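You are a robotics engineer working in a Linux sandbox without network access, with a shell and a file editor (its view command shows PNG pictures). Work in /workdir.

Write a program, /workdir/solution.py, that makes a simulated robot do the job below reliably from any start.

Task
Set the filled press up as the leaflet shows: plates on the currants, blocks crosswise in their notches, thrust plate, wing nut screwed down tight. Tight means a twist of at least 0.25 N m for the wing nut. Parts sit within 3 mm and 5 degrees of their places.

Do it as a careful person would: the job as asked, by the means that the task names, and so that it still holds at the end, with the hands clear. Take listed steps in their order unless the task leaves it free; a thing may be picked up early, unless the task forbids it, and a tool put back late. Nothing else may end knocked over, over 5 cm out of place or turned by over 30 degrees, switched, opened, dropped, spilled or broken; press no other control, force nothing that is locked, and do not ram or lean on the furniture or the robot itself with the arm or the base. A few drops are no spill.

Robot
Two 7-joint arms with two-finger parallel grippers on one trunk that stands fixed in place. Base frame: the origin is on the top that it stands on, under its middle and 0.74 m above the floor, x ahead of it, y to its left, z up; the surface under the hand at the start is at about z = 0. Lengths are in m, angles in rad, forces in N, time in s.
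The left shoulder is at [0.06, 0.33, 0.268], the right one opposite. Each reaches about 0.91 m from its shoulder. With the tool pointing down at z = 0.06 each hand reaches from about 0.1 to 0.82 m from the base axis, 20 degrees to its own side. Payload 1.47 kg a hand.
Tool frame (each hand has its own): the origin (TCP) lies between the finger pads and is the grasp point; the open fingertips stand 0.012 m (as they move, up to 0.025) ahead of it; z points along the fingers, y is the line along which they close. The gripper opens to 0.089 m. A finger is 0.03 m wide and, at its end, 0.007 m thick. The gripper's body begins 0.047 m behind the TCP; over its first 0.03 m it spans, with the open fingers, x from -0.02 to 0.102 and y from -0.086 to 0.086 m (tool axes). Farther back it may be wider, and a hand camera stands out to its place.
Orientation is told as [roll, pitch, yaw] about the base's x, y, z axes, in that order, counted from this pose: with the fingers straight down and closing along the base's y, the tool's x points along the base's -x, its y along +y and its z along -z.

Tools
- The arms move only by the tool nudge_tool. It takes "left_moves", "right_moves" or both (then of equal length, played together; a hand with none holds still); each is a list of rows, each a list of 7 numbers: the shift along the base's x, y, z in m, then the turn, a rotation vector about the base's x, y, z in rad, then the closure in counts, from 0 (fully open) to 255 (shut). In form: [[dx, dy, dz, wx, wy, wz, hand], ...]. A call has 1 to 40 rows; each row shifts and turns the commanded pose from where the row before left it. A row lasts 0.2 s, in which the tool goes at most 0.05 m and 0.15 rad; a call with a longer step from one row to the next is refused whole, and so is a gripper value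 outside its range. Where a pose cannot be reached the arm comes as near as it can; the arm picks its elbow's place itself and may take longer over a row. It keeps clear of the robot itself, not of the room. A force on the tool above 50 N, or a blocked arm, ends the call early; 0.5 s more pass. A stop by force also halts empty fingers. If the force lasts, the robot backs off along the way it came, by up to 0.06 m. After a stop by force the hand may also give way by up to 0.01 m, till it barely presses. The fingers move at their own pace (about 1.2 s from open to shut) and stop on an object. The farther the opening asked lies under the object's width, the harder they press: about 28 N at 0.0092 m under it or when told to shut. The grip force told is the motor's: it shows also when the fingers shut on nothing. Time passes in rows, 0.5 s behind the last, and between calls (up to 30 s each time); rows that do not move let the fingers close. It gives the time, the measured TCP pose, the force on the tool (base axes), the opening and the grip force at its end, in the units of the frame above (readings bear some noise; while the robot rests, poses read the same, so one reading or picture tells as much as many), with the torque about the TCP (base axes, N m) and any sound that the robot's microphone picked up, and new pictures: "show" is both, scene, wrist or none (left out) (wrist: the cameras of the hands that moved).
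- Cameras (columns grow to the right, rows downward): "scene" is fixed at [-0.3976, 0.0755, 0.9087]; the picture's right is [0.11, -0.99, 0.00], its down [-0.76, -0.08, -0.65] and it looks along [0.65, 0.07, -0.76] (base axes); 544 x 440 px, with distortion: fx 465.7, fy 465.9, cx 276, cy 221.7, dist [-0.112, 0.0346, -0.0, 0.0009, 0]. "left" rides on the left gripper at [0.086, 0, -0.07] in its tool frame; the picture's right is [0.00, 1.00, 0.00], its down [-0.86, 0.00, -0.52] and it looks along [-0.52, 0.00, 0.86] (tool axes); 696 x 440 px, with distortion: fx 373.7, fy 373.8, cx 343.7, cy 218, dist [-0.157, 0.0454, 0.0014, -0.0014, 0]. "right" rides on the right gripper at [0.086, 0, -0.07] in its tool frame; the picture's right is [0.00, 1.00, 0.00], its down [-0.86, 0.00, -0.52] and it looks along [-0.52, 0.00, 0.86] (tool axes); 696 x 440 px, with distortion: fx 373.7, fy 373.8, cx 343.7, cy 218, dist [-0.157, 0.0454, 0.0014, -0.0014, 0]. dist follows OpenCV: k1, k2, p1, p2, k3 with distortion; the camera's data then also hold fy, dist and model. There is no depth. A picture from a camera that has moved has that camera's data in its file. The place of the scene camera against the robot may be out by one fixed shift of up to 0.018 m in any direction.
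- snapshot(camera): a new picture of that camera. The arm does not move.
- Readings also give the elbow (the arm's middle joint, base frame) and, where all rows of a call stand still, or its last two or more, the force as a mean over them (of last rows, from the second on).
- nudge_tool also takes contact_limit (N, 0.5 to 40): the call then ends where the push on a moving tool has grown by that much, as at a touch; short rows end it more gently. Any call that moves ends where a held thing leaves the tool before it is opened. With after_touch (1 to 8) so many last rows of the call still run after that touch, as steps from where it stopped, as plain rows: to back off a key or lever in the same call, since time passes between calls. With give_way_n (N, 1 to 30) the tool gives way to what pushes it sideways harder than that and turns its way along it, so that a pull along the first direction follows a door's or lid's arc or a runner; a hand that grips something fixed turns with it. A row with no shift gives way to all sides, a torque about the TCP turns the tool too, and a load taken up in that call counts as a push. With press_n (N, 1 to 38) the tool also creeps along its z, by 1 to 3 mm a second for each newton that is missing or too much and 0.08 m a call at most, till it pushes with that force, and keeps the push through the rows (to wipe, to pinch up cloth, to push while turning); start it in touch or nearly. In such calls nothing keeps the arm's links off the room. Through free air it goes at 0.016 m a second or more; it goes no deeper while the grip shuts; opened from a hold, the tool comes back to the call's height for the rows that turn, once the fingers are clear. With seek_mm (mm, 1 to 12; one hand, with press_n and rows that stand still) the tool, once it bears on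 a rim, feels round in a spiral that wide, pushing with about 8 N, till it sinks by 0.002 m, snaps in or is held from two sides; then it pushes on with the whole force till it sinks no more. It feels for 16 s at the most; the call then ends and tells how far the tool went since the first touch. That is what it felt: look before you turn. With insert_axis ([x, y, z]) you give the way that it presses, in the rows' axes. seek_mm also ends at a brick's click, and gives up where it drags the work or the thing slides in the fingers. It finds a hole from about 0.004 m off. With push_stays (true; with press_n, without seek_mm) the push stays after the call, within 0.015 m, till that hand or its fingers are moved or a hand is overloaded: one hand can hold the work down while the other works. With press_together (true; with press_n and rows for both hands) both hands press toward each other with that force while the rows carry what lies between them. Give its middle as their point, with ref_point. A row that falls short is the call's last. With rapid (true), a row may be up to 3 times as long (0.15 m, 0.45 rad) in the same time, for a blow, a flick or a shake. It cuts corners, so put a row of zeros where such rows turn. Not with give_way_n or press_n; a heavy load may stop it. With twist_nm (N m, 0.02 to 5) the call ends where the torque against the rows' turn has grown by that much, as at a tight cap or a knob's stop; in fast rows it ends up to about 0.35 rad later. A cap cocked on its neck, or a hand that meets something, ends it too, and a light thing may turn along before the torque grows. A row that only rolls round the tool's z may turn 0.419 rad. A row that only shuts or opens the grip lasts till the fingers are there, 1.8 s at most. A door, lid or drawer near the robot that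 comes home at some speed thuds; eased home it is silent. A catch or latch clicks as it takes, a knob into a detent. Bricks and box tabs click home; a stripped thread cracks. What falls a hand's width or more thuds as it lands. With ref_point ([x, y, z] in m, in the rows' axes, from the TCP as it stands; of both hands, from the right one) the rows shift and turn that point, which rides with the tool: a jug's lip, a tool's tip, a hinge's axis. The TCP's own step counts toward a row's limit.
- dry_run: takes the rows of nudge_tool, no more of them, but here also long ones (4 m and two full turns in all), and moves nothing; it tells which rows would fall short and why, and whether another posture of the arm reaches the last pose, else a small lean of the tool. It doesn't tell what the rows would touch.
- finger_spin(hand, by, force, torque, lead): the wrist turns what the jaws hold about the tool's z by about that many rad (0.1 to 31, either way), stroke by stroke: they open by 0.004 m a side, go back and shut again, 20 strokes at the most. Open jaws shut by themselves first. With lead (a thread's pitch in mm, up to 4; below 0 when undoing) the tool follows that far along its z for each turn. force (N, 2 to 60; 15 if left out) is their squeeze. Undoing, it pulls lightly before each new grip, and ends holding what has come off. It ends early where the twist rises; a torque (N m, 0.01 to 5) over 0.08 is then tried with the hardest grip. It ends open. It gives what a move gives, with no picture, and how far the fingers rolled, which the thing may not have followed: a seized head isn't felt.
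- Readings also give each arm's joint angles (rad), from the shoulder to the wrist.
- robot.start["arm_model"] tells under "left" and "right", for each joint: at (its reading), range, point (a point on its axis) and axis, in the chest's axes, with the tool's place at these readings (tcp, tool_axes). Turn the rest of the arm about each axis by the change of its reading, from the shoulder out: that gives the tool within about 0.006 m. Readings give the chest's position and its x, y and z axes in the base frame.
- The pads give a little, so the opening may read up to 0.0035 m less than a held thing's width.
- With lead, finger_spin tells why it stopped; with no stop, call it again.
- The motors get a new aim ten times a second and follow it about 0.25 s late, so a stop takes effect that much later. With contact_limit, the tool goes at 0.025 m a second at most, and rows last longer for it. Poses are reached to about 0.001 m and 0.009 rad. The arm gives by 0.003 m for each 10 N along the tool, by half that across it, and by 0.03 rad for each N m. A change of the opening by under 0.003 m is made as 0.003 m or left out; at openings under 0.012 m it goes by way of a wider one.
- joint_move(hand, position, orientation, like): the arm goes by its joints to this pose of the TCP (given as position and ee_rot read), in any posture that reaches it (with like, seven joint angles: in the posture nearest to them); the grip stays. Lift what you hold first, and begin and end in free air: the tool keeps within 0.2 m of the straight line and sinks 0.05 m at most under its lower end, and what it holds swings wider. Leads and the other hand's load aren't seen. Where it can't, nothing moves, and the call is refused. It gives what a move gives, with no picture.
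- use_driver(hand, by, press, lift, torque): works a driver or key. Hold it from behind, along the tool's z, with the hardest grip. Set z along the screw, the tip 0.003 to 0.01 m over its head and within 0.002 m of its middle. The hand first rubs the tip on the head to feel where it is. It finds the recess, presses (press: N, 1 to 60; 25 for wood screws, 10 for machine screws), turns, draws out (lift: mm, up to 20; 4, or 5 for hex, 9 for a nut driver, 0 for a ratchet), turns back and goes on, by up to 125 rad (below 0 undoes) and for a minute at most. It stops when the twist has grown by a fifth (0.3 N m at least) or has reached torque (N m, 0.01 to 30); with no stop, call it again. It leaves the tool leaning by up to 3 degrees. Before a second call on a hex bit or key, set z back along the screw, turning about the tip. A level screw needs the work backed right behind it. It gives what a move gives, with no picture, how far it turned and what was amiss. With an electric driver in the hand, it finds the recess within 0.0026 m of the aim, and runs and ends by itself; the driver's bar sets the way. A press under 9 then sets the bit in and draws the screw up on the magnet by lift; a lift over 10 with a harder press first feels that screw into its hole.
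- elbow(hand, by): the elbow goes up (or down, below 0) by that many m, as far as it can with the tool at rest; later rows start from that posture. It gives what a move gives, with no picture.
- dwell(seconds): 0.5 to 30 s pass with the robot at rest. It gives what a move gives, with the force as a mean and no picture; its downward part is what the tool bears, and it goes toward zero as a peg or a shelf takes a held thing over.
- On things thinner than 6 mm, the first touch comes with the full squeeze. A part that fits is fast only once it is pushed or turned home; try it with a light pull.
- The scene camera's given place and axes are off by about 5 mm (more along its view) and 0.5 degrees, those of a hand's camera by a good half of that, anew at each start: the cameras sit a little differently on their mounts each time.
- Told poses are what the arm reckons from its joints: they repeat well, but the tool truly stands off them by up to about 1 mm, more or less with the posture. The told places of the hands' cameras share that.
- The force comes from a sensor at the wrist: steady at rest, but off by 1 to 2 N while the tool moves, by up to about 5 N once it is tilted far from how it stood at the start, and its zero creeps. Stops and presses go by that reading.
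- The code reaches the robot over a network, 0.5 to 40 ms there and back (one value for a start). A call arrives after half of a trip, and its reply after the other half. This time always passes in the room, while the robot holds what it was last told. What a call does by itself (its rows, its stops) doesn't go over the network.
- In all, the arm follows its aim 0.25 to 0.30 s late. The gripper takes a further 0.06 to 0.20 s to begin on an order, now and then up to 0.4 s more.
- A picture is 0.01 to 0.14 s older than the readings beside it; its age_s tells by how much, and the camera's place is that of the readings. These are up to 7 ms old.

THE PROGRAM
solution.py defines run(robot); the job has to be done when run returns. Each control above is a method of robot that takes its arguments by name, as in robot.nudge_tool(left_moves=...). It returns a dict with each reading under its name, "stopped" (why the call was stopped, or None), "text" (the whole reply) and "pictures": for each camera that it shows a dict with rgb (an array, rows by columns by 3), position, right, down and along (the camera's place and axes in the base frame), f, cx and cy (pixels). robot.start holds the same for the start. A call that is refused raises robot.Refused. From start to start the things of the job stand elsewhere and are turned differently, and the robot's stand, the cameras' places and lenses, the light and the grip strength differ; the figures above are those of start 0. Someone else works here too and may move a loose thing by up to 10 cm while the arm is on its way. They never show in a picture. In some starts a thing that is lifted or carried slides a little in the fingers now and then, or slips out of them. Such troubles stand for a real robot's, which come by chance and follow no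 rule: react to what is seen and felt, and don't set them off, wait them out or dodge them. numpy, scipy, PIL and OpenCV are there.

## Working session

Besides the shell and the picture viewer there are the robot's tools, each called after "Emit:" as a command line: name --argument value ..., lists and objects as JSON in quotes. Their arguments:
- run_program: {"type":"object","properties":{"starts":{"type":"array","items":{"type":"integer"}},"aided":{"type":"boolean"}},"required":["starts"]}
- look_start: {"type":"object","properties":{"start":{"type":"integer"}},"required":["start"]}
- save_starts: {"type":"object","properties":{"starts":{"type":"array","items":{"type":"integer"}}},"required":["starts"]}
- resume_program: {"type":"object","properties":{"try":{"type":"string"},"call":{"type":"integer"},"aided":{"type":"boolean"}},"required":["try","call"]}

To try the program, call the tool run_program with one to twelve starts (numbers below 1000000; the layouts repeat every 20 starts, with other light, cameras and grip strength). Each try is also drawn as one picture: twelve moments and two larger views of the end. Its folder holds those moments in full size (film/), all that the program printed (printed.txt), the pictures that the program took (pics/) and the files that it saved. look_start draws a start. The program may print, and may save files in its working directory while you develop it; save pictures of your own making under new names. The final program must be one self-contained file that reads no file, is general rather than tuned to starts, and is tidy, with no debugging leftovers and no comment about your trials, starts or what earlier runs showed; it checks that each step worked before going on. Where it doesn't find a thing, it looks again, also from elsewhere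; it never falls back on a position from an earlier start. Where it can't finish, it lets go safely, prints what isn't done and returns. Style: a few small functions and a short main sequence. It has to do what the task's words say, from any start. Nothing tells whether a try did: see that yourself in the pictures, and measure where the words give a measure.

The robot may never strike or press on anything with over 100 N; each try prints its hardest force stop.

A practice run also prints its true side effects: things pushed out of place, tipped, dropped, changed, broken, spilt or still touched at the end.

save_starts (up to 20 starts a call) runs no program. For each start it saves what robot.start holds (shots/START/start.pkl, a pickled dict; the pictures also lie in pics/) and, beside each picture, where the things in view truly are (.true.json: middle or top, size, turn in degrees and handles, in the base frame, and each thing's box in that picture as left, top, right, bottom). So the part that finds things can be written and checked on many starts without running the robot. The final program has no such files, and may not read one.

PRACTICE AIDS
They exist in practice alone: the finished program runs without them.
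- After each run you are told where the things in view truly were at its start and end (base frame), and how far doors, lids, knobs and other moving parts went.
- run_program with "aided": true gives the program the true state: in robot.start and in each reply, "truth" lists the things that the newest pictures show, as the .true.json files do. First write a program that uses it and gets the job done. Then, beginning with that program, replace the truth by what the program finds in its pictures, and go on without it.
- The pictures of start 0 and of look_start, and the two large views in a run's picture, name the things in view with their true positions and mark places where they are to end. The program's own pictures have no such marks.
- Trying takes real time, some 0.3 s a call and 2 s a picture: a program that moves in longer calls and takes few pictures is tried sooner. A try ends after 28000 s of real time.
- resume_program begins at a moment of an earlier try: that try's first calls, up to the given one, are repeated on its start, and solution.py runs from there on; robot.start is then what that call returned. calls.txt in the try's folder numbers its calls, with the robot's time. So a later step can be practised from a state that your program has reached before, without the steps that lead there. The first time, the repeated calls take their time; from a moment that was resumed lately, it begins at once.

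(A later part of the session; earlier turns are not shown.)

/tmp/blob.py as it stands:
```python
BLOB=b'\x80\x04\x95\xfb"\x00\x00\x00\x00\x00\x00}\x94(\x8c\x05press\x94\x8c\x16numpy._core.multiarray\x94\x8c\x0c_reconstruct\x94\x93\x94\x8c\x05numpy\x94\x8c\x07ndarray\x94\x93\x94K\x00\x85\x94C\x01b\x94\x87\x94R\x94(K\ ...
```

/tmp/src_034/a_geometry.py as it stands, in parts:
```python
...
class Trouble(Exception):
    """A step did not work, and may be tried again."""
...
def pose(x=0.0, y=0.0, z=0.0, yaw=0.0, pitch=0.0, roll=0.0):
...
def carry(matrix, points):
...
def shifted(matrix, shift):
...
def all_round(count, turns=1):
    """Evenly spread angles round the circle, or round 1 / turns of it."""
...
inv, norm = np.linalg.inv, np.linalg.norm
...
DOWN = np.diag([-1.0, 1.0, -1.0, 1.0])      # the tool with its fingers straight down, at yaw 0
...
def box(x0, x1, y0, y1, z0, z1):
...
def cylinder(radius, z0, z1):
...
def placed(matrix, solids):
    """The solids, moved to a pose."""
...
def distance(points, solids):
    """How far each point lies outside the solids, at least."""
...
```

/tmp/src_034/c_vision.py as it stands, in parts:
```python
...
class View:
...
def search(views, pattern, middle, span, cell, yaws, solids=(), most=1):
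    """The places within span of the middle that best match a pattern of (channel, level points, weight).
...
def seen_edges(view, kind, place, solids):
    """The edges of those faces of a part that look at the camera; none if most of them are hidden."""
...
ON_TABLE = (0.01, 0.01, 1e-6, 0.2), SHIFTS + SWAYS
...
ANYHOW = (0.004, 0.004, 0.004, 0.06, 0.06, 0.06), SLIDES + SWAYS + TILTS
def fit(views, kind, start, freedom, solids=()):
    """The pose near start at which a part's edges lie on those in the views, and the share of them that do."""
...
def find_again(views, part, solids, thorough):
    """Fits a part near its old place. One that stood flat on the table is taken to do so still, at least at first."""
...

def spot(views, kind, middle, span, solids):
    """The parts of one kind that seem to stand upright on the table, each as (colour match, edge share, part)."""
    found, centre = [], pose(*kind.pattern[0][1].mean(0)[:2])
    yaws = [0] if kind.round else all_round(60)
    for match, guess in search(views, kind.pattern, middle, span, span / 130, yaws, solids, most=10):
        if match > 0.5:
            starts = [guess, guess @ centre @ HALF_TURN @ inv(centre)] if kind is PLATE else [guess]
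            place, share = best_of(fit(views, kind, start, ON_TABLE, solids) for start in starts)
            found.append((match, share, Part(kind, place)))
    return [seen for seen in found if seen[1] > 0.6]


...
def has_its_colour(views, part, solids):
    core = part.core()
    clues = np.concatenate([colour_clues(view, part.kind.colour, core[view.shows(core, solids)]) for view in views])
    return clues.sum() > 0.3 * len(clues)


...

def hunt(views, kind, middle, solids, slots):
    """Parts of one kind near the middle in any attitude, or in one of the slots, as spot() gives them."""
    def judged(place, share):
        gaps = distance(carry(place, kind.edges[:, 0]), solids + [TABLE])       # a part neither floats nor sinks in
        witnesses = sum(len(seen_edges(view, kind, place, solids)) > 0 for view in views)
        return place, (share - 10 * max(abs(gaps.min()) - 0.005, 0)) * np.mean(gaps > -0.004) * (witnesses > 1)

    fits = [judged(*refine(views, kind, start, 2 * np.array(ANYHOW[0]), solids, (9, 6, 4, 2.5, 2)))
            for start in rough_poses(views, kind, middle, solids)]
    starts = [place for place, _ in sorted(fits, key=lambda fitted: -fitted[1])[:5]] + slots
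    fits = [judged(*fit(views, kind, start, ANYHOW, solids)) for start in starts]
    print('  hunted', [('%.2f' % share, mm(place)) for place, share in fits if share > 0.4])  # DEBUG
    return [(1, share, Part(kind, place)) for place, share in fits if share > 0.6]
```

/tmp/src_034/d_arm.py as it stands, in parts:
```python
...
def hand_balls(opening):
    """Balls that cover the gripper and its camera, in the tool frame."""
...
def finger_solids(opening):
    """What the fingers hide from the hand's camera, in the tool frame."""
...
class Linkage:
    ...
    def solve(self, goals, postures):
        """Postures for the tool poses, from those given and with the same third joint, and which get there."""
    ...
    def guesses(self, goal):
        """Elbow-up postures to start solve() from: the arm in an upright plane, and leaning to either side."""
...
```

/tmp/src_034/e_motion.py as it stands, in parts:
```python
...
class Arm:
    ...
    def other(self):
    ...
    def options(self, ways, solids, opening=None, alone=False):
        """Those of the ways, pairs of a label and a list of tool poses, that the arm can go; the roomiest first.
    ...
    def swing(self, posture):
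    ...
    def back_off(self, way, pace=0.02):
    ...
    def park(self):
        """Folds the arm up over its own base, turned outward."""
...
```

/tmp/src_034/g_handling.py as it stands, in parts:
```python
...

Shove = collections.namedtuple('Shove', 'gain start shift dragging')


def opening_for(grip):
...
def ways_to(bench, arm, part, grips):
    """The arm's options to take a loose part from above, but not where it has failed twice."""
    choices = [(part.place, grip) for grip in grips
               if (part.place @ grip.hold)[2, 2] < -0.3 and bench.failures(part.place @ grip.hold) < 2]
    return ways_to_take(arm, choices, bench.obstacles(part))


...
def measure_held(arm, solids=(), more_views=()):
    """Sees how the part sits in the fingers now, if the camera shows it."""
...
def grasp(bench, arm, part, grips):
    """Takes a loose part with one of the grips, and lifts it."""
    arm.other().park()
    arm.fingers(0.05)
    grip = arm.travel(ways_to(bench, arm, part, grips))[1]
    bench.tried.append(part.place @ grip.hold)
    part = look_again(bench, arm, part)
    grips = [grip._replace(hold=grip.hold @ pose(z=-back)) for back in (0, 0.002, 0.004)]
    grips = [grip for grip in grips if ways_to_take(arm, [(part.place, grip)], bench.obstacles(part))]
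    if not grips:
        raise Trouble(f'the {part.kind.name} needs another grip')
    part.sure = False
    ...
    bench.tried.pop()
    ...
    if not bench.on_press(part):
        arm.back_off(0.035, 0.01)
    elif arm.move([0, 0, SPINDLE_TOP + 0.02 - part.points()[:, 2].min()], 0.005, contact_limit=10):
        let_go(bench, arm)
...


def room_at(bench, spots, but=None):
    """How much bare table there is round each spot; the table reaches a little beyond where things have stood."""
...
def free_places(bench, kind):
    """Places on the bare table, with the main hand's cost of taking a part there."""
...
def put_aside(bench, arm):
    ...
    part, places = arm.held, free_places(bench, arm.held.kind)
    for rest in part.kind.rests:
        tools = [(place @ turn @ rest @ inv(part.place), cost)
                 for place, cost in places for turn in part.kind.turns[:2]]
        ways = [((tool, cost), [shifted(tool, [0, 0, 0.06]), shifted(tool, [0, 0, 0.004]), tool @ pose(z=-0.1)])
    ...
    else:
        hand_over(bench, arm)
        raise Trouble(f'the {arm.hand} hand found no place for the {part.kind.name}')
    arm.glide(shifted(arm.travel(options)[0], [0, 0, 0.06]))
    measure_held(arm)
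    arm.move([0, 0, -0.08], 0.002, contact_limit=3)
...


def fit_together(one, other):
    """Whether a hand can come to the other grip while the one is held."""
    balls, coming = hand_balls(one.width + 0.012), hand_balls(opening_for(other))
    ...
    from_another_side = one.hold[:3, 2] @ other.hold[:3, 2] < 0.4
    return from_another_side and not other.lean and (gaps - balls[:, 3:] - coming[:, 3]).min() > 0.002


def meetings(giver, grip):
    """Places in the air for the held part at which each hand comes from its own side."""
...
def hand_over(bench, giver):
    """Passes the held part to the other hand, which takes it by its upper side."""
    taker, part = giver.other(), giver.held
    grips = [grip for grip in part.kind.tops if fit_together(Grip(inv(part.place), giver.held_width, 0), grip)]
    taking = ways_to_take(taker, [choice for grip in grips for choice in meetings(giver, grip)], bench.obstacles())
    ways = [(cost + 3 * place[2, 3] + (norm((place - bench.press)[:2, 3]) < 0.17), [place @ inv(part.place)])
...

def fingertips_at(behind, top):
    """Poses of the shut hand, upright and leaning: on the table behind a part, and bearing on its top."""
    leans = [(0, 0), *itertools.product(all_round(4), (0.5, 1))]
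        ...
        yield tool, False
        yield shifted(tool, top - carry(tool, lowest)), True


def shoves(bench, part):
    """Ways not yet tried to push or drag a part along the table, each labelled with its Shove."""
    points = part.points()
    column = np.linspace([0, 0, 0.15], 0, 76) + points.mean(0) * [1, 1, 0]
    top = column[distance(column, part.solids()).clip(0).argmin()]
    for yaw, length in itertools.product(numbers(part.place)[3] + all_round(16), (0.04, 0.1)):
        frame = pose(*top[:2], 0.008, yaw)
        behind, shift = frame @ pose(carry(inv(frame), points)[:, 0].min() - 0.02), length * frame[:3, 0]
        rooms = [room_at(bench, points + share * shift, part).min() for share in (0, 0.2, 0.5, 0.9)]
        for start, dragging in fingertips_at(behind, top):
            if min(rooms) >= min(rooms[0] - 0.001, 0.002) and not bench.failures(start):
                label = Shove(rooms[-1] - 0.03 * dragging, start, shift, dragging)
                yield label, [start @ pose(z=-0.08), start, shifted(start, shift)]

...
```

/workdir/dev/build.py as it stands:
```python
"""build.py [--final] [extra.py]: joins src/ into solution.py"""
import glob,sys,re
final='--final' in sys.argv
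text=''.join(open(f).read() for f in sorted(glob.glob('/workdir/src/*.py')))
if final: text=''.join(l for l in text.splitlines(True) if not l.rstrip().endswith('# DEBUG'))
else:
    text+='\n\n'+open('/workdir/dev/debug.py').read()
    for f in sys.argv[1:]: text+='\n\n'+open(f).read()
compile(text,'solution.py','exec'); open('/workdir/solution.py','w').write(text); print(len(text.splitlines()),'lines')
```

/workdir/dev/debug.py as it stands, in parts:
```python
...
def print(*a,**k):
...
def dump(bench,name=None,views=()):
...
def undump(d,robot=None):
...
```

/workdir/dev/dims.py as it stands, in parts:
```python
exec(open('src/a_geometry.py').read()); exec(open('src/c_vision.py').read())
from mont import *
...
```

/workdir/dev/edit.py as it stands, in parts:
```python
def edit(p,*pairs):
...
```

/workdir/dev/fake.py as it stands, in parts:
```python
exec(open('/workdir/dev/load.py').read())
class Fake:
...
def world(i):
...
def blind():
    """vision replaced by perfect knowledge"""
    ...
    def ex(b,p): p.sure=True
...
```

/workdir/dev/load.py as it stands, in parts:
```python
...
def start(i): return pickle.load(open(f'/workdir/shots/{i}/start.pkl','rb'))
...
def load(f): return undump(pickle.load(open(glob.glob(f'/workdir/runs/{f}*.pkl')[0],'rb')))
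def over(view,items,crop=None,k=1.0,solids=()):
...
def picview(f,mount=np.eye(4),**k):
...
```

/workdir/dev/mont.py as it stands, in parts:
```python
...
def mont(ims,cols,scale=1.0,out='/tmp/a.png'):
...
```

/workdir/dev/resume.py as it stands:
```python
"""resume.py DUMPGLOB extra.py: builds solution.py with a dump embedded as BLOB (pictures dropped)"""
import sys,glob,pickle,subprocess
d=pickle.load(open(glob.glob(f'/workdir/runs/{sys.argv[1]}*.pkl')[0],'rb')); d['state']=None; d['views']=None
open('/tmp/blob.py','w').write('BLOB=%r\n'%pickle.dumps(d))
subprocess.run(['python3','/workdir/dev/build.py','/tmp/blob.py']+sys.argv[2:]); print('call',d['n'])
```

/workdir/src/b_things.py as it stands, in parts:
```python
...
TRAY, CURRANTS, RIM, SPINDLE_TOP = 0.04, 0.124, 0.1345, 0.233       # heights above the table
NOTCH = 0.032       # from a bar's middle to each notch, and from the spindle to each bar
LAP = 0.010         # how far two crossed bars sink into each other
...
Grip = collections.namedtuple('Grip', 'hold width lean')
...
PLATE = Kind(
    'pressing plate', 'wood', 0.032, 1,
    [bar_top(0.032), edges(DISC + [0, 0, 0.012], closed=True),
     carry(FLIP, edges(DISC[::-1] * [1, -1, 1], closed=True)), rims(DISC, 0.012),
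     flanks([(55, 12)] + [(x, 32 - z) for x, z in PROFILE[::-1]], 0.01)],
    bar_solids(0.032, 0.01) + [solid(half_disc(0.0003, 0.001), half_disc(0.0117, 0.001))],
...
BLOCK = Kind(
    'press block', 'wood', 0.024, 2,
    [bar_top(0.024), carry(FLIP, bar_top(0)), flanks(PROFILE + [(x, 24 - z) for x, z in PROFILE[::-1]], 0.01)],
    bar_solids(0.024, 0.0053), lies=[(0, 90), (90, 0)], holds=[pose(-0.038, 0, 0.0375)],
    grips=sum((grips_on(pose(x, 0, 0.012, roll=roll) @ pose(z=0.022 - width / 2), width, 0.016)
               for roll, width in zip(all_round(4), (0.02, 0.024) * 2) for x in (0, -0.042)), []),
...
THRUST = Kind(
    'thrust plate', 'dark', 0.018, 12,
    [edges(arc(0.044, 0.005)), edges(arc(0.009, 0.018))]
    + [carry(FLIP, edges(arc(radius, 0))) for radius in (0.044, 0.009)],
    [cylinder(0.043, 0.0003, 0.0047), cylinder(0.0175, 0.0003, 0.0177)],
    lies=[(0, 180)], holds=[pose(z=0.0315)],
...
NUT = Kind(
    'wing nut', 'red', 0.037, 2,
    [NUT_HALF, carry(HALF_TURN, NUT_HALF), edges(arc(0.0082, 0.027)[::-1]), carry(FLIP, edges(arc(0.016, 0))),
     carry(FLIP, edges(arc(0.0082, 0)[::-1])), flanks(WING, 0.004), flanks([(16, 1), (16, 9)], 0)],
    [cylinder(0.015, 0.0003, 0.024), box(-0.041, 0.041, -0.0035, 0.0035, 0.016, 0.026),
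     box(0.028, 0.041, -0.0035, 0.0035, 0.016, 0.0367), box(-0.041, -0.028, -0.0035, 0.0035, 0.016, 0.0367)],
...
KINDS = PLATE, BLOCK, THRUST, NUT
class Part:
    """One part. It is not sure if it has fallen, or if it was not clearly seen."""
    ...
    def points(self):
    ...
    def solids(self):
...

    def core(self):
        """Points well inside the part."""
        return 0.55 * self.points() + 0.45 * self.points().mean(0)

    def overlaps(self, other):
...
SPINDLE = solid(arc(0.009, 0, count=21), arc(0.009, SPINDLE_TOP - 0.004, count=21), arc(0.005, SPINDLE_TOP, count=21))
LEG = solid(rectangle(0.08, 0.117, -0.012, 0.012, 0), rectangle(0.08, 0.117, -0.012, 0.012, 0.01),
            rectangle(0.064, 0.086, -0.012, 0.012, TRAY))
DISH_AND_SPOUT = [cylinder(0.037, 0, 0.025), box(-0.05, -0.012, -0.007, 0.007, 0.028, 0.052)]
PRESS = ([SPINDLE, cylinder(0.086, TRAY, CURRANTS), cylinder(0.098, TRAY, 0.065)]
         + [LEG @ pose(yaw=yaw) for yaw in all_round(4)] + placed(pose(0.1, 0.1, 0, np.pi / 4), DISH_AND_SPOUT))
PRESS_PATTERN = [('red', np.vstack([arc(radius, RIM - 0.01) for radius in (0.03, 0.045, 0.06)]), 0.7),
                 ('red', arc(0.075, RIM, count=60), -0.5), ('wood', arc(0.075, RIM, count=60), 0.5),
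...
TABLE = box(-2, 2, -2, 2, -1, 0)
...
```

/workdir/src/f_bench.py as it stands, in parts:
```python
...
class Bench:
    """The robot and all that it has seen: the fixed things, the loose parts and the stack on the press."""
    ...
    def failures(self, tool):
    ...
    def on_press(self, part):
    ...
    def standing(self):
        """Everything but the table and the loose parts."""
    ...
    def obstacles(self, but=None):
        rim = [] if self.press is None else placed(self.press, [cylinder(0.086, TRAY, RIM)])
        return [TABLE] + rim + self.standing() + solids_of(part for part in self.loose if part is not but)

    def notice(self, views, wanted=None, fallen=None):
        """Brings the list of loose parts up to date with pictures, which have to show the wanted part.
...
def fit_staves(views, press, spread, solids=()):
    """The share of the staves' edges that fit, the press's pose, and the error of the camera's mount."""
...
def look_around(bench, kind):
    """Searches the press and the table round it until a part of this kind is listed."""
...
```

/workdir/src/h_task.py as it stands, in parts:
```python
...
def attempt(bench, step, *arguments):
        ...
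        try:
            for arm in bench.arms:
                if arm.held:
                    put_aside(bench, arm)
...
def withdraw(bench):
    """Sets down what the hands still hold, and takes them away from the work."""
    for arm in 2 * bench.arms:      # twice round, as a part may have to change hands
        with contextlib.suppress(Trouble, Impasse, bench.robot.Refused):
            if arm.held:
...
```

```bash
cd /workdir && python3 - <<'E'
import sys; sys.path.insert(0,'/workdir/dev')
from edit import edit
edit('b_things.py',
 ("""DISH_AND_SPOUT = [cylinder(0.037, 0, 0.025), box(-0.05, -0.012, -0.007, 0.007, 0.028, 0.052)]
""","""DISH = pose(0.1, 0.1, 0, np.pi / 4)
"""),
 ("""PRESS = ([SPINDLE, cylinder(0.086, TRAY, CURRANTS), cylinder(0.098, TRAY, 0.065)]
         + [LEG @ pose(yaw=yaw) for yaw in all_round(4)] + placed(pose(0.1, 0.1, 0, np.pi / 4), DISH_AND_SPOUT))
""","""PRESS = [SPINDLE, cylinder(0.086, TRAY, CURRANTS), cylinder(0.098, TRAY, 0.065),
         *placed(DISH, [cylinder(0.03, 0, 0.014), box(-0.05, -0.012, -0.007, 0.007, 0.028, 0.052)]),
         *(LEG @ pose(yaw=yaw) for yaw in all_round(4))]
BRIMS = [cylinder(0.086, TRAY, RIM), *placed(DISH, [cylinder(0.038, 0, 0.026)])]    # a part may lie in them
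"""))
edit('f_bench.py',("""        rim = [] if self.press is None else placed(self.press, [cylinder(0.086, TRAY, RIM)])
        return [TABLE] + rim + ""","""        brims = [] if self.press is None else placed(self.press, BRIMS)
        return [TABLE] + brims + """))
E
cat > /tmp/ex.py <<'E'
exec(open('/workdir/dev/fake.py').read())
def pv(run,n,b,opening=0.089):
    v=picview(f'/workdir/runs/{run}/pics/{n}'); arm=b.arms['right' in n]
    tool=v.camera@inv(arm.lens); v.blind=placed(tool,finger_solids(opening)); return v
def calibrate(run,b):
    N_=[f.split('/')[-1][:-5] for f in sorted(glob.glob(f'/workdir/runs/{run}/pics/0[0-4]*_left.json'))]
    V=[pv(run,n,b) for n in N_]; V=[v for v in V if norm((v.camera@inv(b.main.lens)-b.press)[:2,3])<0.02][:6]
    sh,press,mount=fit_staves(V,b.press,[0.005,0.005,1e-6,0.05]+[0.005]*6); print('mount',len(V),sh,mm(press),mm(mount)); b.press=press; return mount
def views(run,names,b,mount):
    out=[pv(run,n,b) for n in names]
    for v in out: v.camera=v.camera@mount
    return out
def stack(b,n):
    pair=lambda level,yaw:[b.press@pose(z=level,yaw=yaw+h)@pose(y=NOTCH) for h in (0,np.pi)]
    S=[Part(PLATE,s) for s in pair(CURRANTS,0)]; level=CURRANTS+PLATE.height
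    for l in (1,2,3): S+=[Part(BLOCK,s) for s in pair(level-LAP,l*np.pi/2)]; level+=BLOCK.height-LAP
    b.stack=(S+[Part(THRUST,b.press@pose(z=level))])[:n]
CASES=[('036_start300',0,6,['279_left','281_left','284_left','286_left'],(0.31,0.354)),('036_start316',16,2,['103_left','105_left','109_left','111_left'],(0.37,0.02)),('036_start316',16,8,['364_left','366_left','368_left','370_left'],(0.42,-0.05)),('036_start300',0,8,['343_left','345_left','347_left','349_left'],(0.347,0.22))]
def case(i):
    run,lay,n,names,at=CASES[i]
    r,b=world(lay); b.press=pose(0.3465,0.2193,0,np.radians(-135)); m=calibrate(run,b); stack(b,n); b.loose=[]
    return b,views(run,names,b,m),at
E
cat > /tmp/e1.py <<'E'
exec(open('/tmp/ex.py').read())
b,V,at=case(0); T=pose(0.327,0.276,0,np.radians(-78)); S=b.standing()
print([len(seen_edges(v,BLOCK,T,S)) for v in V])
for fr in (ON_TABLE,ANYHOW):
    p,s=fit(V,BLOCK,T,fr,S); print(mm(p),s)
for m,g in search(V,BLOCK.pattern,at,0.3,0.3/130,all_round(60),S,6): print('%.2f'%m,mm(g))
mont([over(v,[(BLOCK,p)],(200,130,480,330),2.5,S) for v in V[:2]],2)
for i in (1,2):
    b,V,at=case(i); b.notice(V,fallen=Part(BLOCK,pose(*at))); print([(p.kind.name,mm(p.place)) for p in b.loose])
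E
python3 /tmp/e1.py
```

```text
mount 6 0.953968253968254 [346.9 219.0 0.0 | -135.20 0.00 0.00] [0.8 -0.1 4.2 | 0.07 0.10 0.44]
[56, 56, 0, 0]
[327.2 275.9 0.0 | -77.88 0.00 0.00] 0.8660714285714286
[326.9 276.7 -0.5 | -77.95 1.25 -0.57] 0.9017857142857143
0.70 [139.2 190.2 0.0 | 132.00 0.00 0.00]
0.47 [160.0 169.4 0.0 | -66.00 0.00 0.00]
0.42 [113.8 210.9 0.0 | 162.00 0.00 0.00]
0.41 [321.5 280.2 0.0 | -84.00 0.00 0.00]
0.39 [316.9 342.5 0.0 | 96.00 0.00 0.00]
0.35 [319.2 312.5 0.0 | 96.00 0.00 0.00]
mount 6 0.9327330508474576 [347.0 219.1 -0.0 | -134.80 0.00 0.00] [-0.9 1.5 -2.9 | -0.06 -0.10 -0.15]
  hunted [('0.80', '[339.9 77.8 19.7 | 164.59 0.03 -0.29]'), ('0.81', '[339.9 77.8 19.7 | 164.60 0.04 -0.37]'), ('0.81', '[339.9 77.8 19.7 | 164.61 0.05 -0.35]'), ('0.80', '[339.9 77.8 19.7 | -15.39 -0.05 0.31]'), ('0.80', '[339.9 77.8 19.7 | -15.39 -0.06 0.34]')]
[('press block', '[339.9 77.8 19.7 | 164.60 0.04 -0.37]'), ('press block', '[189.6 -76.2 0.0 | -102.72 0.00 0.00]'), ('press block', '[249.0 122.5 -0.0 | 80.39 0.00 0.00]'), ('press block', '[88.7 -169.3 0.0 | -81.15 0.00 0.00]')]
mount 6 0.9327330508474576 [347.0 219.1 -0.0 | -134.80 0.00 0.00] [-0.9 1.5 -2.9 | -0.06 -0.10 -0.15]
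  hunted [('0.79', '[339.8 77.9 19.6 | -15.33 -0.16 0.90]'), ('0.80', '[339.8 77.9 19.6 | 164.67 0.18 -0.94]'), ('0.79', '[339.8 77.9 19.6 | -15.34 -0.18 0.93]'), ('0.79', '[339.8 77.9 19.6 | 164.66 0.19 -0.94]'), ('0.80', '[339.8 77.9 19.6 | -15.33 -0.19 0.94]')]
[('press block', '[339.8 77.9 19.6 | -15.33 -0.19 0.94]')]
```

View /tmp/a.png

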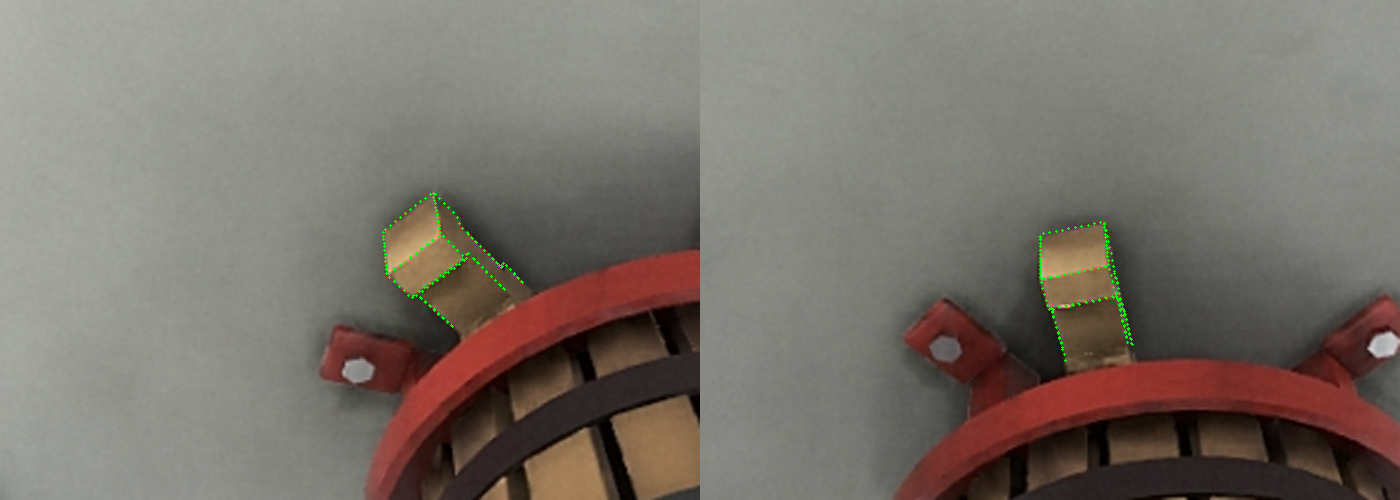

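```bash
cd /workdir && python3 - <<'E'
import sys; sys.path.insert(0,'/workdir/dev')
from edit import edit
edit('b_things.py',
 ('''    def core(self):
        """Points well inside the part."""
        return 0.55 * self.points() + 0.45 * self.points().mean(0)
''','''    def core(self, size=0.55):
        """Points inside the part: those of its edges, drawn in toward its middle."""
        return size * self.points() + (1 - size) * self.points().mean(0)
'''))
edit('c_vision.py',
 ("def spot(views, kind, middle, span, solids):","def spot(views, kind, middle, span, solids, least_match=0.5):"),
 ("        if match > 0.5:\n","        if match > least_match:\n"),
 ("    core = part.core()\n","    core = part.core(0.75)\n"),
 ('''def hunt(views, kind, middle, solids, slots):
    """Parts of one kind near the middle in any attitude, or in one of the slots, as spot() gives them."""''',
  '''def hunt(views, kind, middle, solids, slots):
    """Parts of one kind near the middle in any attitude, half hidden or in one of the slots, as spot() gives them."""'''),
 ("""    fits = [judged(*fit(views, kind, start, ANYHOW, solids)) for start in starts]
""","""    starts += [part.place for _, _, part in spot(views, kind, middle, 0.3, solids, least_match=0.25)]
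    fits = [judged(*fit(views, kind, start, ANYHOW, solids)) for start in starts]
"""))
edit('g_handling.py',
 ('''    """The arm's options to take a loose part from above, but not where it has failed twice."""
    choices = [(part.place, grip) for grip in grips
               if (part.place @ grip.hold)[2, 2] < -0.3 and bench.failures(part.place @ grip.hold) < 2]
    return''','''    """The arm's options to lift a loose part out, clear of the press, but not by a grip that has failed twice."""
    def serves(tool):
        lifted = part.points() - np.linspace(0.01, LIFT, 4)[:, None, None] * tool[:3, 2]
        clear = bench.on_press(part) or distance(lifted, placed(bench.press, PRESS)).min() > -0.005
        return tool[2, 2] < -0.3 and clear and bench.failures(tool) < 2

    choices = [(part.place, grip) for grip in grips if serves(part.place @ grip.hold)]
    return'''),
 ("Shove = collections.namedtuple('Shove', 'gain start shift dragging')\n","Shove = collections.namedtuple('Shove', 'gain start shift dragging')\nLIFT = 0.035        # how far the hand draws back with a part before it goes its way\n"),
 ("        arm.back_off(0.035, 0.01)\n","        arm.back_off(LIFT, 0.01)\n"),
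 ('''def fingertips_at(behind, top):
    """Poses of the shut hand, upright and leaning: on the table behind a part, and bearing on its top."""''',
  '''def top_at(part, point):
    """The part's highest point over a point of the table."""
    column = np.linspace([0, 0, 0.15], 0, 76) + point * [1, 1, 0]
    return column[distance(column, part.solids()).clip(0).argmin()]


def fingertips_at(behind, tops):
    """Poses of the shut hand, upright and leaning: on the table behind a part, and bearing on points of its top."""'''),
 ("        yield shifted(tool, top - carry(tool, lowest)), True\n","        yield from ((shifted(tool, top - carry(tool, lowest)), True) for top in tops)\n"),
 ("""    column = np.linspace([0, 0, 0.15], 0, 76) + points.mean(0) * [1, 1, 0]
    top = column[distance(column, part.solids()).clip(0).argmin()]
""",""),
 ("""        frame = pose(*top[:2], 0.008, yaw)
        behind, shift = frame @ pose(carry(inv(frame), points)[:, 0].min() - 0.02), length * frame[:3, 0]
""","""        frame = pose(*points.mean(0)[:2], 0.008, yaw)
        ahead = carry(inv(frame), points)[:, 0]
        behind, shift = frame @ pose(ahead.min() - 0.02), length * frame[:3, 0]
        tops = [top_at(part, some.mean(0)) for some in (points, points[ahead > ahead.max() - 0.014])]
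"""),
 ("in fingertips_at(behind, top):","in fingertips_at(behind, tops):"))
E
cat > /tmp/e1.py <<'E'
exec(open('/tmp/ex.py').read())
for i in (0,3):
    b,V,at=case(i); t=time.time(); b.notice(V,fallen=Part(BLOCK,pose(*at))); print('%.0f s'%(time.time()-t),[(p.kind.name,mm(p.place)) for p in b.loose])
blind()
import builtins
for place,n in [(pose(0.327,0.276,0,np.radians(-78)),7),(pose(0.31,0.354,0,np.radians(-78)),4),(pose(0.3399,0.0778,0.0197,np.radians(164.6)),2)]:
    r,b=world(0); b.press=pose(0.3469,0.219,0,np.radians(-135)); stack(b,n); part=Part(BLOCK,place); b.loose=[part]
    builtins.print(mm(place),[(len(ways_to(b,a,part,BLOCK.holds)),len(ways_to(b,a,part,BLOCK.tops))) for a in b.arms])
    if n==7:
        t=time.time(); W=list(shoves(b,part))
        for a in b.arms:
            O=sorted(a.options(W,b.obstacles(part),0.001,True),key=lambda o:o.cost-40*o.label.gain)
            builtins.print(a.hand,len(W),len(O),'%.0f s'%(time.time()-t))
            for o in O[:4]: builtins.print('   %.2f %.3f'%(o.cost,o.label.gain),mm(o.label.start@DOWN),o.label.shift,o.label.dragging)
E
python3 /tmp/e1.py; cat dev/exam.py
```

```text
mount 6 0.953968253968254 [346.9 219.0 0.0 | -135.20 0.00 0.00] [0.8 -0.1 4.2 | 0.07 0.10 0.44]
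  hunted [('0.55', '[371.9 237.9 154.9 | -48.13 -11.70 4.59]'), ('0.59', '[368.4 233.9 155.1 | -47.96 -9.48 -6.53]'), ('0.90', '[370.1 240.8 145.1 | 134.87 0.27 0.40]'), ('0.91', '[370.2 240.8 145.0 | 134.85 0.32 0.39]'), ('0.89', '[326.9 276.6 -0.7 | -77.93 1.24 -0.52]'), ('0.88', '[327.0 276.6 -0.5 | -77.72 1.06 -0.52]')]
35 s [('press block', '[326.9 276.6 -0.7 | -77.93 1.24 -0.52]'), ('thrust plate', '[494.5 617.6 0.0 | 2.38 0.00 0.00]'), ('press block', '[140.5 192.7 -0.0 | 133.28 0.00 0.00]')]
mount 6 0.953968253968254 [346.9 219.0 0.0 | -135.20 0.00 0.00] [0.8 -0.1 4.2 | 0.07 0.10 0.44]
  hunted []
37 s []
[327.0 276.0 0.0 | -78.00 0.00 0.00] [(0, 0), (0, 0)]
left 864 57 1 s
   0.35 -0.014 [334.9 335.4 38.4 | 147.00 0.00 57.30] [0.0218 0.0335 0.    ] True
   0.36 -0.014 [334.9 335.4 38.4 | -33.00 0.00 -57.30] [0.0218 0.0335 0.    ] True
   0.37 -0.014 [321.5 339.7 38.4 | 169.50 0.00 57.30] [0.0073 0.0393 0.    ] True
   0.37 -0.014 [321.5 339.7 38.4 | 169.50 0.00 57.30] [0.0182 0.0983 0.    ] True
right 864 0 2 s
[310.0 354.0 0.0 | -78.00 0.00 0.00] [(0, 21), (0, 0)]
[339.9 77.8 19.7 | 164.60 0.00 0.00] [(6, 17), (6, 18)]
exec(open('/workdir/dev/load.py').read())
def slots_of(b):
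    def pair(level, yaw): return [b.press @ pose(z=level, yaw=yaw + half) @ pose(y=NOTCH) for half in (0, np.pi)]
    n=len(b.stack)
    if n<2: kind,sl=PLATE,pair(CURRANTS,0)
    else:
        level=np.mean([p.place[2,3] for p in b.stack[:2]])+PLATE.height+((n-2)//2)*0.014
        if n<8: kind,sl=BLOCK,pair(level-LAP,(n//2)*np.pi/2)
        elif n==8: kind,sl=THRUST,[b.press@pose(z=level)]
        else: return {NUT:[b.press @ pose(z=SPINDLE_TOP-0.01, yaw=yaw) for yaw in all_round(8, 2)]}
    return {kind:[s for s in sl if not any(p.sits_in(s) for p in b.stack if p.kind is kind)]}
for f in sorted(sum((glob.glob(f'/workdir/runs/{g}*_examine.pkl') for g in sys.argv[1:]),[])):
    b=undump(pickle.load(open(f,'rb'))); d=[p for p in b.loose if not p.sure]
    if not d: continue
    b.open_slots=slots_of(b); d=d[0]; before=collections.Counter(p.kind.name for p in b.loose); t=time.time()
    print(f[14:],d.kind.name,mm(d.place)); old=[(p.kind,p.place) for p in b.loose if p is not d]
    b.notice(b.views,fallen=d); after=collections.Counter(p.kind.name for p in b.loose)
    print('    ->',[(p.kind.name,mm(p.place)) for p in b.loose if not any(k is p.kind and norm((q-p.place)[:3,3])<0.008 for k,q in old)],'LOST' if before-after else '',dict(before-after) or '','EXTRA' if after-before else '',dict(after-before) or '','%.0fs'%(time.time()-t),flush=True)
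```

Emit:
save_starts --starts '[300,307,316]'

```text
shots/300: start.pkl, pics/000_scene.true.json, pics/000_right.true.json, pics/000_left.true.json
shots/307: start.pkl, pics/000_scene.true.json, pics/000_right.true.json, pics/000_left.true.json
shots/316: start.pkl, pics/000_scene.true.json, pics/000_right.true.json, pics/000_left.true.json
```

```bash
cd /workdir && cat >> /tmp/ex.py <<'E'
def real_world(s):
    """the fake world of a layout, with the arms and cameras of start s"""
    lay=s%20; r0,b0=world(lay); r=Fake(s); b=Bench(r); r.b=b
    b.press,b.room,b.loose,b.on_table=b0.press,b0.room,b0.loose,b0.on_table; b.main=b.arms[b0.arms.index(b0.main)]
    return r,b
E
cat > /tmp/e2.py <<'E'
exec(open('/tmp/ex.py').read())
r,b=real_world(307); b.press=pose(0.45,-0.04,0,np.pi); m=calibrate('036_start307',b); stack(b,9); b.loose=[]
V=views('036_start307',['532_left','534_left','537_left','539_left'],b,m)
b.notice(V,fallen=Part(NUT,pose(0.61,-0.07))); print([(p.kind.name,mm(p.place)) for p in b.loose])
R=b.arms[1]; L=b.arms[0]; L.swing(L.rest); L.parked=True
v0=pv('036_start307','546_right',b,0.05); part=b.loose[0]; print('hover',mm(find_again([v0],part,b.standing(),True)[0]))
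v=pv('036_start307','553_right',b,0.027); tool=v.camera@inv(R.lens); print('tool',mm(tool@DOWN))
q,ok=R.linkage.solve([tool]*3,R.linkage.guesses(tool)); print(q,ok); R.swing(q[0]); r.s['right_grip_width']=0.027; R.held_width=0.027; R.closure=255
grip=min(NUT.grips,key=lambda g:norm((part.place@g.hold@pose(z=-0.035)-tool)[:3]*[0.05,0.05,0.05,1]))
print('grip',mm(grip.hold),grip.width,grip.lean,[fit_together(grip,t) for t in NUT.tops].count(True))
R.held=Part(NUT,max((inv(grip.hold)@t for t in NUT.turns),key=lambda h:h[1,1])); b.loose=[]
print('nominal',mm(DOWN@R.held.place)); R.look=lambda:v; measure_held(R)
print('fits',[fit_together(Grip(inv(R.held.place),0.027,0),t) for t in NUT.tops].count(True))
mont([over(v,[(NUT,tool@R.held.place)],(200,100,560,440),2)],1)
pickle.dump((R.held.place,q[0]),open('/tmp/h307.pkl','wb'))
E
python3 /tmp/e2.py
```

```text
mount 6 0.9275132275132275 [450.4 -39.9 0.0 | -179.99 0.00 0.00] [-0.0 2.3 4.5 | -0.01 -0.01 -0.47]
  hunted [('0.67', '[596.7 -80.0 16.0 | 5.08 -10.19 89.06]'), ('0.69', '[596.7 -79.9 15.6 | 4.93 -10.31 88.28]'), ('0.70', '[596.6 -79.9 15.7 | 5.00 -10.39 88.59]'), ('0.63', '[597.1 -79.9 14.5 | 4.98 -10.03 85.32]'), ('0.66', '[596.8 -79.9 14.9 | 4.94 -10.31 86.48]')]
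[('wing nut', '[596.6 -79.9 15.7 | 5.00 -10.39 88.59]')]
hover [598.1 -80.9 15.9 | 5.62 -8.87 88.89]
tool [609.1 -90.4 71.1 | -175.38 -17.09 1.16]
[[ 0.3848  0.8652  0.      1.1851  0.07    1.383   0.2779]
 [ 0.0305  0.9552  0.6     1.173  -0.3873  1.4296  0.5118]
 [ 0.7352  0.9566 -0.6     1.1633  0.5215  1.4682  0.0541]] [ True  True  True]
grip [0.0 22.8 13.5 | -25.78 0.00 90.00] 0.027 0 2
nominal [-9.9 -13.5 -20.5 | 0.00 25.78 -90.00]
  held [-0.2 -12.1 -24.7 | -1.06 25.88 -90.46] share 0.61
fits 6
```

```bash
cd /workdir && cat > /tmp/e3.py <<'E'
exec(open('/tmp/ex.py').read())
import builtins
held,q=pickle.load(open('/tmp/h307.pkl','rb')); blind()
rng=np.random.default_rng(1)
for k in range(10):
    r,b=real_world(307); b.press=pose(0.45,-0.04,0,np.pi); stack(b,9); b.loose=[]
    R=b.arms[1]; L=b.arms[0]; L.swing(L.rest); L.parked=True; R.swing(q); r.s['right_grip_width']=0.027; R.held_width=0.027; R.closure=255
    grip=min(NUT.grips,key=lambda g:norm(g.hold-inv(held)))
    R.held=Part(NUT,held if k==0 else inv(grip.hold) if k==1 else pose(*rng.normal(0,0.003,3),*rng.normal(0,0.04,3))@held)
    n=[fit_together(Grip(inv(R.held.place),0.027,0),t) for t in NUT.tops].count(True); out=[]
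    t=time.time(); p=free_places(b,NUT)
    part=R.held
    for rest in NUT.rests:
        tools = [(place @ turn @ rest @ inv(part.place), cost) for place, cost in p for turn in part.kind.turns[:2]]
        ways = [((tool, cost), [shifted(tool, [0, 0, 0.06]), shifted(tool, [0, 0, 0.004]), tool @ pose(z=-0.1)]) for tool, cost in tools]
        out.append(len(R.options(ways,b.obstacles())))
    try: hand_over(b,R); res='ok'
    except Trouble as e: res=e
    builtins.print(k,mm(DOWN@part.place),'fits',n,'places',len(p),out,res,'%.0fs'%(time.time()-t),flush=True)
E
python3 /tmp/e3.py
```

```text
0 [-0.2 -12.1 -24.7 | -1.06 25.88 -90.46] fits 6 places 198 [0, 0, 0, 0, 0, 0] ok 9s
1 [-9.9 -13.5 -20.5 | 0.00 25.78 -90.00] fits 2 places 198 [0, 0, 0, 0, 0, 0] ok 6s
2 [-1.5 -10.1 -25.5 | 1.41 27.94 -91.66] fits 4 places 198 [0, 0, 0, 0, 0, 0] ok 7s
3 [1.2 -10.8 -25.5 | -2.34 25.92 -91.85] fits 7 places 198 [0, 0, 0, 0, 0, 0] ok 10s
4 [1.6 -12.2 -23.4 | -2.10 25.99 -89.72] fits 7 places 198 [0, 0, 0, 0, 0, 0] ok 11s
5 [1.0 -13.8 -24.2 | -1.60 28.78 -93.15] fits 7 places 198 [0, 0, 0, 0, 0, 0] ok 11s
6 [7.9 -17.9 -24.1 | -0.33 26.36 -91.03] fits 7 places 198 [0, 0, 0, 0, 0, 0] ok 10s
7 [-8.3 -15.9 -23.2 | -6.50 27.33 -92.20] fits 4 places 198 [0, 0, 0, 0, 0, 0] ok 7s
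8 [2.5 -16.3 -25.5 | -0.54 23.09 -88.70] fits 7 places 198 [0, 0, 0, 0, 0, 0] ok 9s
9 [-0.1 -14.4 -24.7 | -0.71 25.98 -89.17] fits 6 places 198 [0, 0, 0, 0, 0, 0] ok 10s
```

```bash
cd /workdir && cat > /tmp/e4.py <<'E'
exec(open('/workdir/dev/load.py').read())
def clearance(one, other):
    balls, coming = hand_balls(one.width + 0.012), hand_balls(opening_for(other))
    gaps = norm(carry(one.hold, balls[:, :3])[:, None] - carry(other.hold, coming[:, :3]), axis=-1)
    from_another_side = one.hold[:3, 2] @ other.hold[:3, 2] < 0.4
    return (gaps - balls[:, 3:] - coming[:, 3]).min() if from_another_side and not other.lean else -1
for kind in KINDS:
    print(kind.name); G=kind.grips[:len(kind.grips)//len(kind.turns)]
    out=[]
    for i,g in enumerate(G):
        if g.lean or g.hold[2,2]<-0.5: continue
        c=np.array([clearance(g,t) for t in kind.tops])
        out.append('%d:w%.0f %.0f/%d'%(i,g.width*1000,c.max()*1000,(c>0.002).sum()))
    print('  ',' '.join(out))
E
python3 /tmp/e4.py
```

```text
pressing plate
   42:w68 32/24 43:w68 38/24 44:w68 37/24 46:w68 38/24 47:w68 35/24 49:w68 32/24 50:w68 38/24 51:w68 37/24 53:w68 38/24 54:w68 35/24 56:w12 14/16 57:w12 16/16 58:w12 12/14 60:w12 16/16 61:w12 12/14 63:w12 14/16 64:w12 16/16 65:w12 12/14 67:w12 16/16 68:w12 12/14 70:w12 42/14 71:w12 41/11 72:w12 38/12 74:w12 35/16 75:w12 10/9 77:w12 42/14 78:w12 41/16 79:w12 23/13 81:w12 41/11 82:w12 38/12
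press block
   28:w24 7/8 29:w24 6/9 30:w24 3/2 32:w24 6/9 33:w24 3/2 35:w24 7/8 36:w24 6/9 37:w24 3/2 39:w24 6/9 40:w24 3/2 42:w24 46/15 43:w24 34/13 44:w24 -1/0 46:w24 46/19 47:w24 42/10 49:w24 35/15 50:w24 46/19 51:w24 42/10 53:w24 9/12 54:w24 -9/0 56:w20 21/16 57:w20 28/16 58:w20 31/18 60:w20 28/16 61:w20 27/18 63:w20 21/16 64:w20 28/16 65:w20 31/18 67:w20 28/16 68:w20 27/18 70:w20 58/24 71:w20 66/24 72:w20 32/25 74:w20 55/24 75:w20 55/25 77:w20 58/24 78:w20 55/24 79:w20 55/25 81:w20 41/24 82:w20 27/20 84:w24 7/8 85:w24 6/9 86:w24 3/2 88:w24 6/9 89:w24 3/2 91:w24 7/8 92:w24 6/9 93:w24 3/2 95:w24 6/9 96:w24 3/2 98:w24 46/15 99:w24 34/13 100:w24 -1/0 102:w24 46/19 103:w24 42/10 105:w24 35/15 106:w24 46/19 107:w24 42/10 109:w24 9/12 110:w24 -9/0
thrust plate
   3:w87 30/36
wing nut
   28:w32 27/16 29:w32 34/16 30:w32 38/18 32:w32 34/16 33:w32 37/18 35:w32 27/16 36:w32 34/16 37:w32 38/18 39:w32 34/16 40:w32 37/18 42:w27 5/4 43:w27 3/2 44:w27 -2/0 46:w27 3/2 47:w27 -2/0 49:w27 5/4 50:w27 3/2 51:w27 -2/0 53:w27 3/2 54:w27 -2/0
```

```bash
cd /workdir && python3 - <<'E'
import sys; sys.path.insert(0,'/workdir/dev')
from edit import edit
edit('g_handling.py',
 ("""    for rest in part.kind.rests:
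        tools = [(place @ turn @ rest @ inv(part.place), cost)
""","""    hanging = DOWN @ part.place
    for rest in part.kind.rests + [shifted(hanging, [0, 0, -carry(hanging, part.kind.points)[:, 2].min()])]:
        tools = [(place @ rest @ turn @ inv(part.place), cost)
"""),
 ("""    else:
        hand_over(bench, arm)
        raise Trouble(f'the {arm.hand} hand found no place for the {part.kind.name}')
""",""),
 ('''def fit_together(one, other):
    """Whether a hand can come to the other grip while the one is held."""''','''def fit_together(one, other, gap=0.002):
    """Whether a hand can come to the other grip while the one is held, with this gap between the hands."""'''),
 (".min() > 0.002\n\n\ndef meetings",".min() > gap\n\n\ndef meetings"),
 ("    grips = [grip for grip in part.kind.tops if fit_together(Grip(inv(part.place), giver.held_width, 0), grip)]\n",
  "    held = Grip(inv(part.place), giver.held_width, 0)\n    grips = [grip for grip in part.kind.tops if fit_together(held, grip, -0.001)]\n"),
 ("""        rooms = [room_at(bench, points + share * shift, part).min() for share in (0, 0.2, 0.5, 0.9)]
""","""        rooms = np.array([room_at(bench, points + share * shift, part) for share in (0, 0.2, 0.5, 0.9)])
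        free, gain = rooms.min() >= min(rooms[0].min() - 0.001, 0.002), (rooms[-1].min() + rooms[-1].mean()) / 2
"""),
 ("""            if min(rooms) >= min(rooms[0] - 0.001, 0.002) and not bench.failures(start):
                label = Shove(rooms[-1] - 0.03 * dragging, start, shift, dragging)
""","""            if free and not bench.failures(start):
                label = Shove(gain - 0.03 * dragging, start, shift, dragging)
"""))
edit('h_task.py',("    for arm in 2 * bench.arms:      # twice round, as a part may have to change hands\n","    for arm in bench.arms:\n"))
E
cat > /tmp/e5.py <<'E'
exec(open('/tmp/ex.py').read())
import builtins
ex_,la_=examine,look_around; blind(); examine,look_around=ex_,la_
dump=lambda *a:None
for s in map(int,sys.argv[1:]):
    r,b=real_world(s); stack(b,7); b.loose=[p for p in b.loose if p.kind in (THRUST,NUT)]; b.main.other().park(); t=time.time()
    for a in b.arms: a.parked=a is not b.main
    try: look_around(b,BLOCK)
    except Impasse as e: res='done'
    except Trouble as e: res=e
    try: withdraw(b); res=(res,[a.parked for a in b.arms])
    except Trouble as e: res=(res,e)
    builtins.print('==',s,res,r.n,'%.0fs'%(time.time()-t),flush=True)
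E
(OMP_NUM_THREADS=1 timeout 500 python3 /tmp/e3.py > /tmp/o3.txt 2>&1 &) ; OMP_NUM_THREADS=1 timeout 500 python3 /tmp/e5.py 316 | cut -c1-400; cat /tmp/o3.txt; nproc
```

```text
== 316 ('done', [True, True]) 114 23s
0 [-0.2 -12.1 -24.7 | -1.06 25.88 -90.46] fits 6 places 198 [0, 0, 0, 0, 0, 0] ok 13s
2
```

```bash
cd /workdir && cat > /tmp/mk.py <<'E'
exec(open('/tmp/ex.py').read())
import os
def make(s,press,n,loose,closures=(0,0),parked=(False,True)):
    r,b=real_world(s); b.press=press; m=calibrate(f'036_start{s}',b); b.main.lens=b.main.lens@m; stack(b,n)
    b.loose=[p for p in b.loose if p.kind in loose]
    d=dict(press=b.press,room=b.room,on_table=b.on_table,loose=list(map(_p,b.loose)),stack=list(map(_p,b.stack)),main=0,
      arms=[(c,None,0.0,(pk,a.rest),a.lens,vars(a.linkage)) for a,c,pk in zip(b.arms,closures,parked)],state=None,n=0,views=None)
    os.makedirs('/workdir/runs/made',exist_ok=True); pickle.dump(d,open(f'/workdir/runs/made/{s}.pkl','wb')); print([(p.kind.name,mm(p.place)) for p in b.stack[-2:]+b.loose])
make(316,pose(0.3465,0.2193,0,np.radians(-135)),7,(THRUST,NUT))
make(300,pose(0.3465,0.2193,0,np.radians(-135)),7,(THRUST,NUT),(0,0),(True,True))
make(307,pose(0.45,-0.04,0,np.pi),9,())
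E
python3 /tmp/mk.py; cat > /tmp/x.py <<'E'
def run(robot):
    b=undump(pickle.loads(BLOB),robot); dump(b,'resumed')
    builtins.print({k:v for k,v in robot.start.items() if 'joint' in k or 'position' in k or k=='stopped'})
E
python3 dev/resume.py made/316 /tmp/x.py; cat /tmp/o3.txt | tail -3
```

```text
mount 6 0.9327330508474576 [347.0 219.1 -0.0 | -134.80 0.00 0.00] [-0.9 1.5 -2.9 | -0.06 -0.10 -0.15]
[('press block', '[369.7 196.6 160.0 | -134.80 0.00 0.00]'), ('press block', '[324.5 196.4 174.0 | 135.20 0.00 0.00]'), ('thrust plate', '[566.0 577.0 0.0 | -154.00 0.00 0.00]'), ('wing nut', '[674.0 436.0 0.0 | -148.00 0.00 0.00]')]
mount 6 0.953968253968254 [346.9 219.0 0.0 | -135.20 0.00 0.00] [0.8 -0.1 4.2 | 0.07 0.10 0.44]
[('press block', '[369.4 196.3 160.0 | -135.20 0.00 0.00]'), ('press block', '[324.1 196.4 174.0 | 134.80 0.00 0.00]'), ('thrust plate', '[493.0 618.0 0.0 | 99.00 0.00 0.00]'), ('wing nut', '[741.0 460.0 0.0 | 83.00 0.00 0.00]')]
mount 6 0.9275132275132275 [450.4 -39.9 0.0 | -179.99 0.00 0.00] [-0.0 2.3 4.5 | -0.01 -0.01 -0.47]
[('press block', '[482.4 -39.9 174.0 | -89.99 0.00 0.00]'), ('thrust plate', '[450.4 -39.9 198.0 | -179.99 0.00 0.00]')]
1692 lines
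call 0
0 [-0.2 -12.1 -24.7 | -1.06 25.88 -90.46] fits 6 places 198 [0, 0, 0, 0, 0, 0] ok 13s
1 [-9.9 -13.5 -20.5 | 0.00 25.78 -90.00] fits 2 places 198 [0, 0, 0, 0, 0, 0] ok 12s
2 [-1.5 -10.1 -25.5 | 1.41 27.94 -91.66] fits 4 places 198 [0, 0, 0, 0, 0, 0] ok 13s
```

Emit:
resume_program --try "036_start316" --call 381

```text
start 316: the program ran to its end; ended at 974 s after 0 calls; force stops 0; side effects: none; picture: runs/038_start316/film.png
truly, at the start (base frame, m): pressing plate middle [0.268, 0.448, 0.016], turned 130.0 degrees; pressing plate middle [0.541, 0.371, 0.016], turned -110.0 degrees; press block middle [0.249, 0.123, 0.012], turned 80.0 degrees; press block middle [0.331, -0.048, 0.012], turned -3.0 degrees; press block middle [0.184, 0.349, 0.012], turned -97.0 degrees; press block middle [0.107, 0.19, 0.012], turned -18.0 degrees; press block middle [0.189, -0.075, 0.012], turned 77.0 degrees; press block middle [0.089, -0.167, 0.012], turned 100.0 degrees; thrust plate middle [0.567, 0.577, 0.009], turned -154.0 degrees; wing nut middle [0.674, 0.436, 0.018], turned -148.0 degrees; juice dish middle [0.346, 0.078, 0.013], turned -135.0 degrees
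truly, at the end (base frame, m): pressing plate middle [0.322, 0.244, 0.14], turned 45.0 degrees; pressing plate middle [0.371, 0.195, 0.14], turned -135.0 degrees; press block middle [0.324, 0.196, 0.158], turned 135.0 degrees; press block middle [0.324, 0.242, 0.172], turned -135.0 degrees; press block middle [0.324, 0.196, 0.186], turned 135.0 degrees; press block middle [0.369, 0.242, 0.158], turned 135.0 degrees; press block middle [0.369, 0.196, 0.172], turned -135.0 degrees; thrust plate middle [0.567, 0.577, 0.009], turned -154.0 degrees; wing nut middle [0.674, 0.436, 0.018], turned -148.0 degrees
{'stopped': None, 'left_position': [-0.0805, -0.1715, 0.1803], 'left_joint angles': [1.321, 0.251, 0.567, 1.913, -0.157, 1.023, -1.189], 'right_position': [0.17, -0.4684, 0.8165], 'right_joint angles': [-0.873, -0.501, 0.002, 0.801, -0.019, 1.901, 0.014], "left joints allow a turn about the tool's z of": [2.269, -4.363], 'chest position': [0.0001, 0.0001, 0.268]}
```

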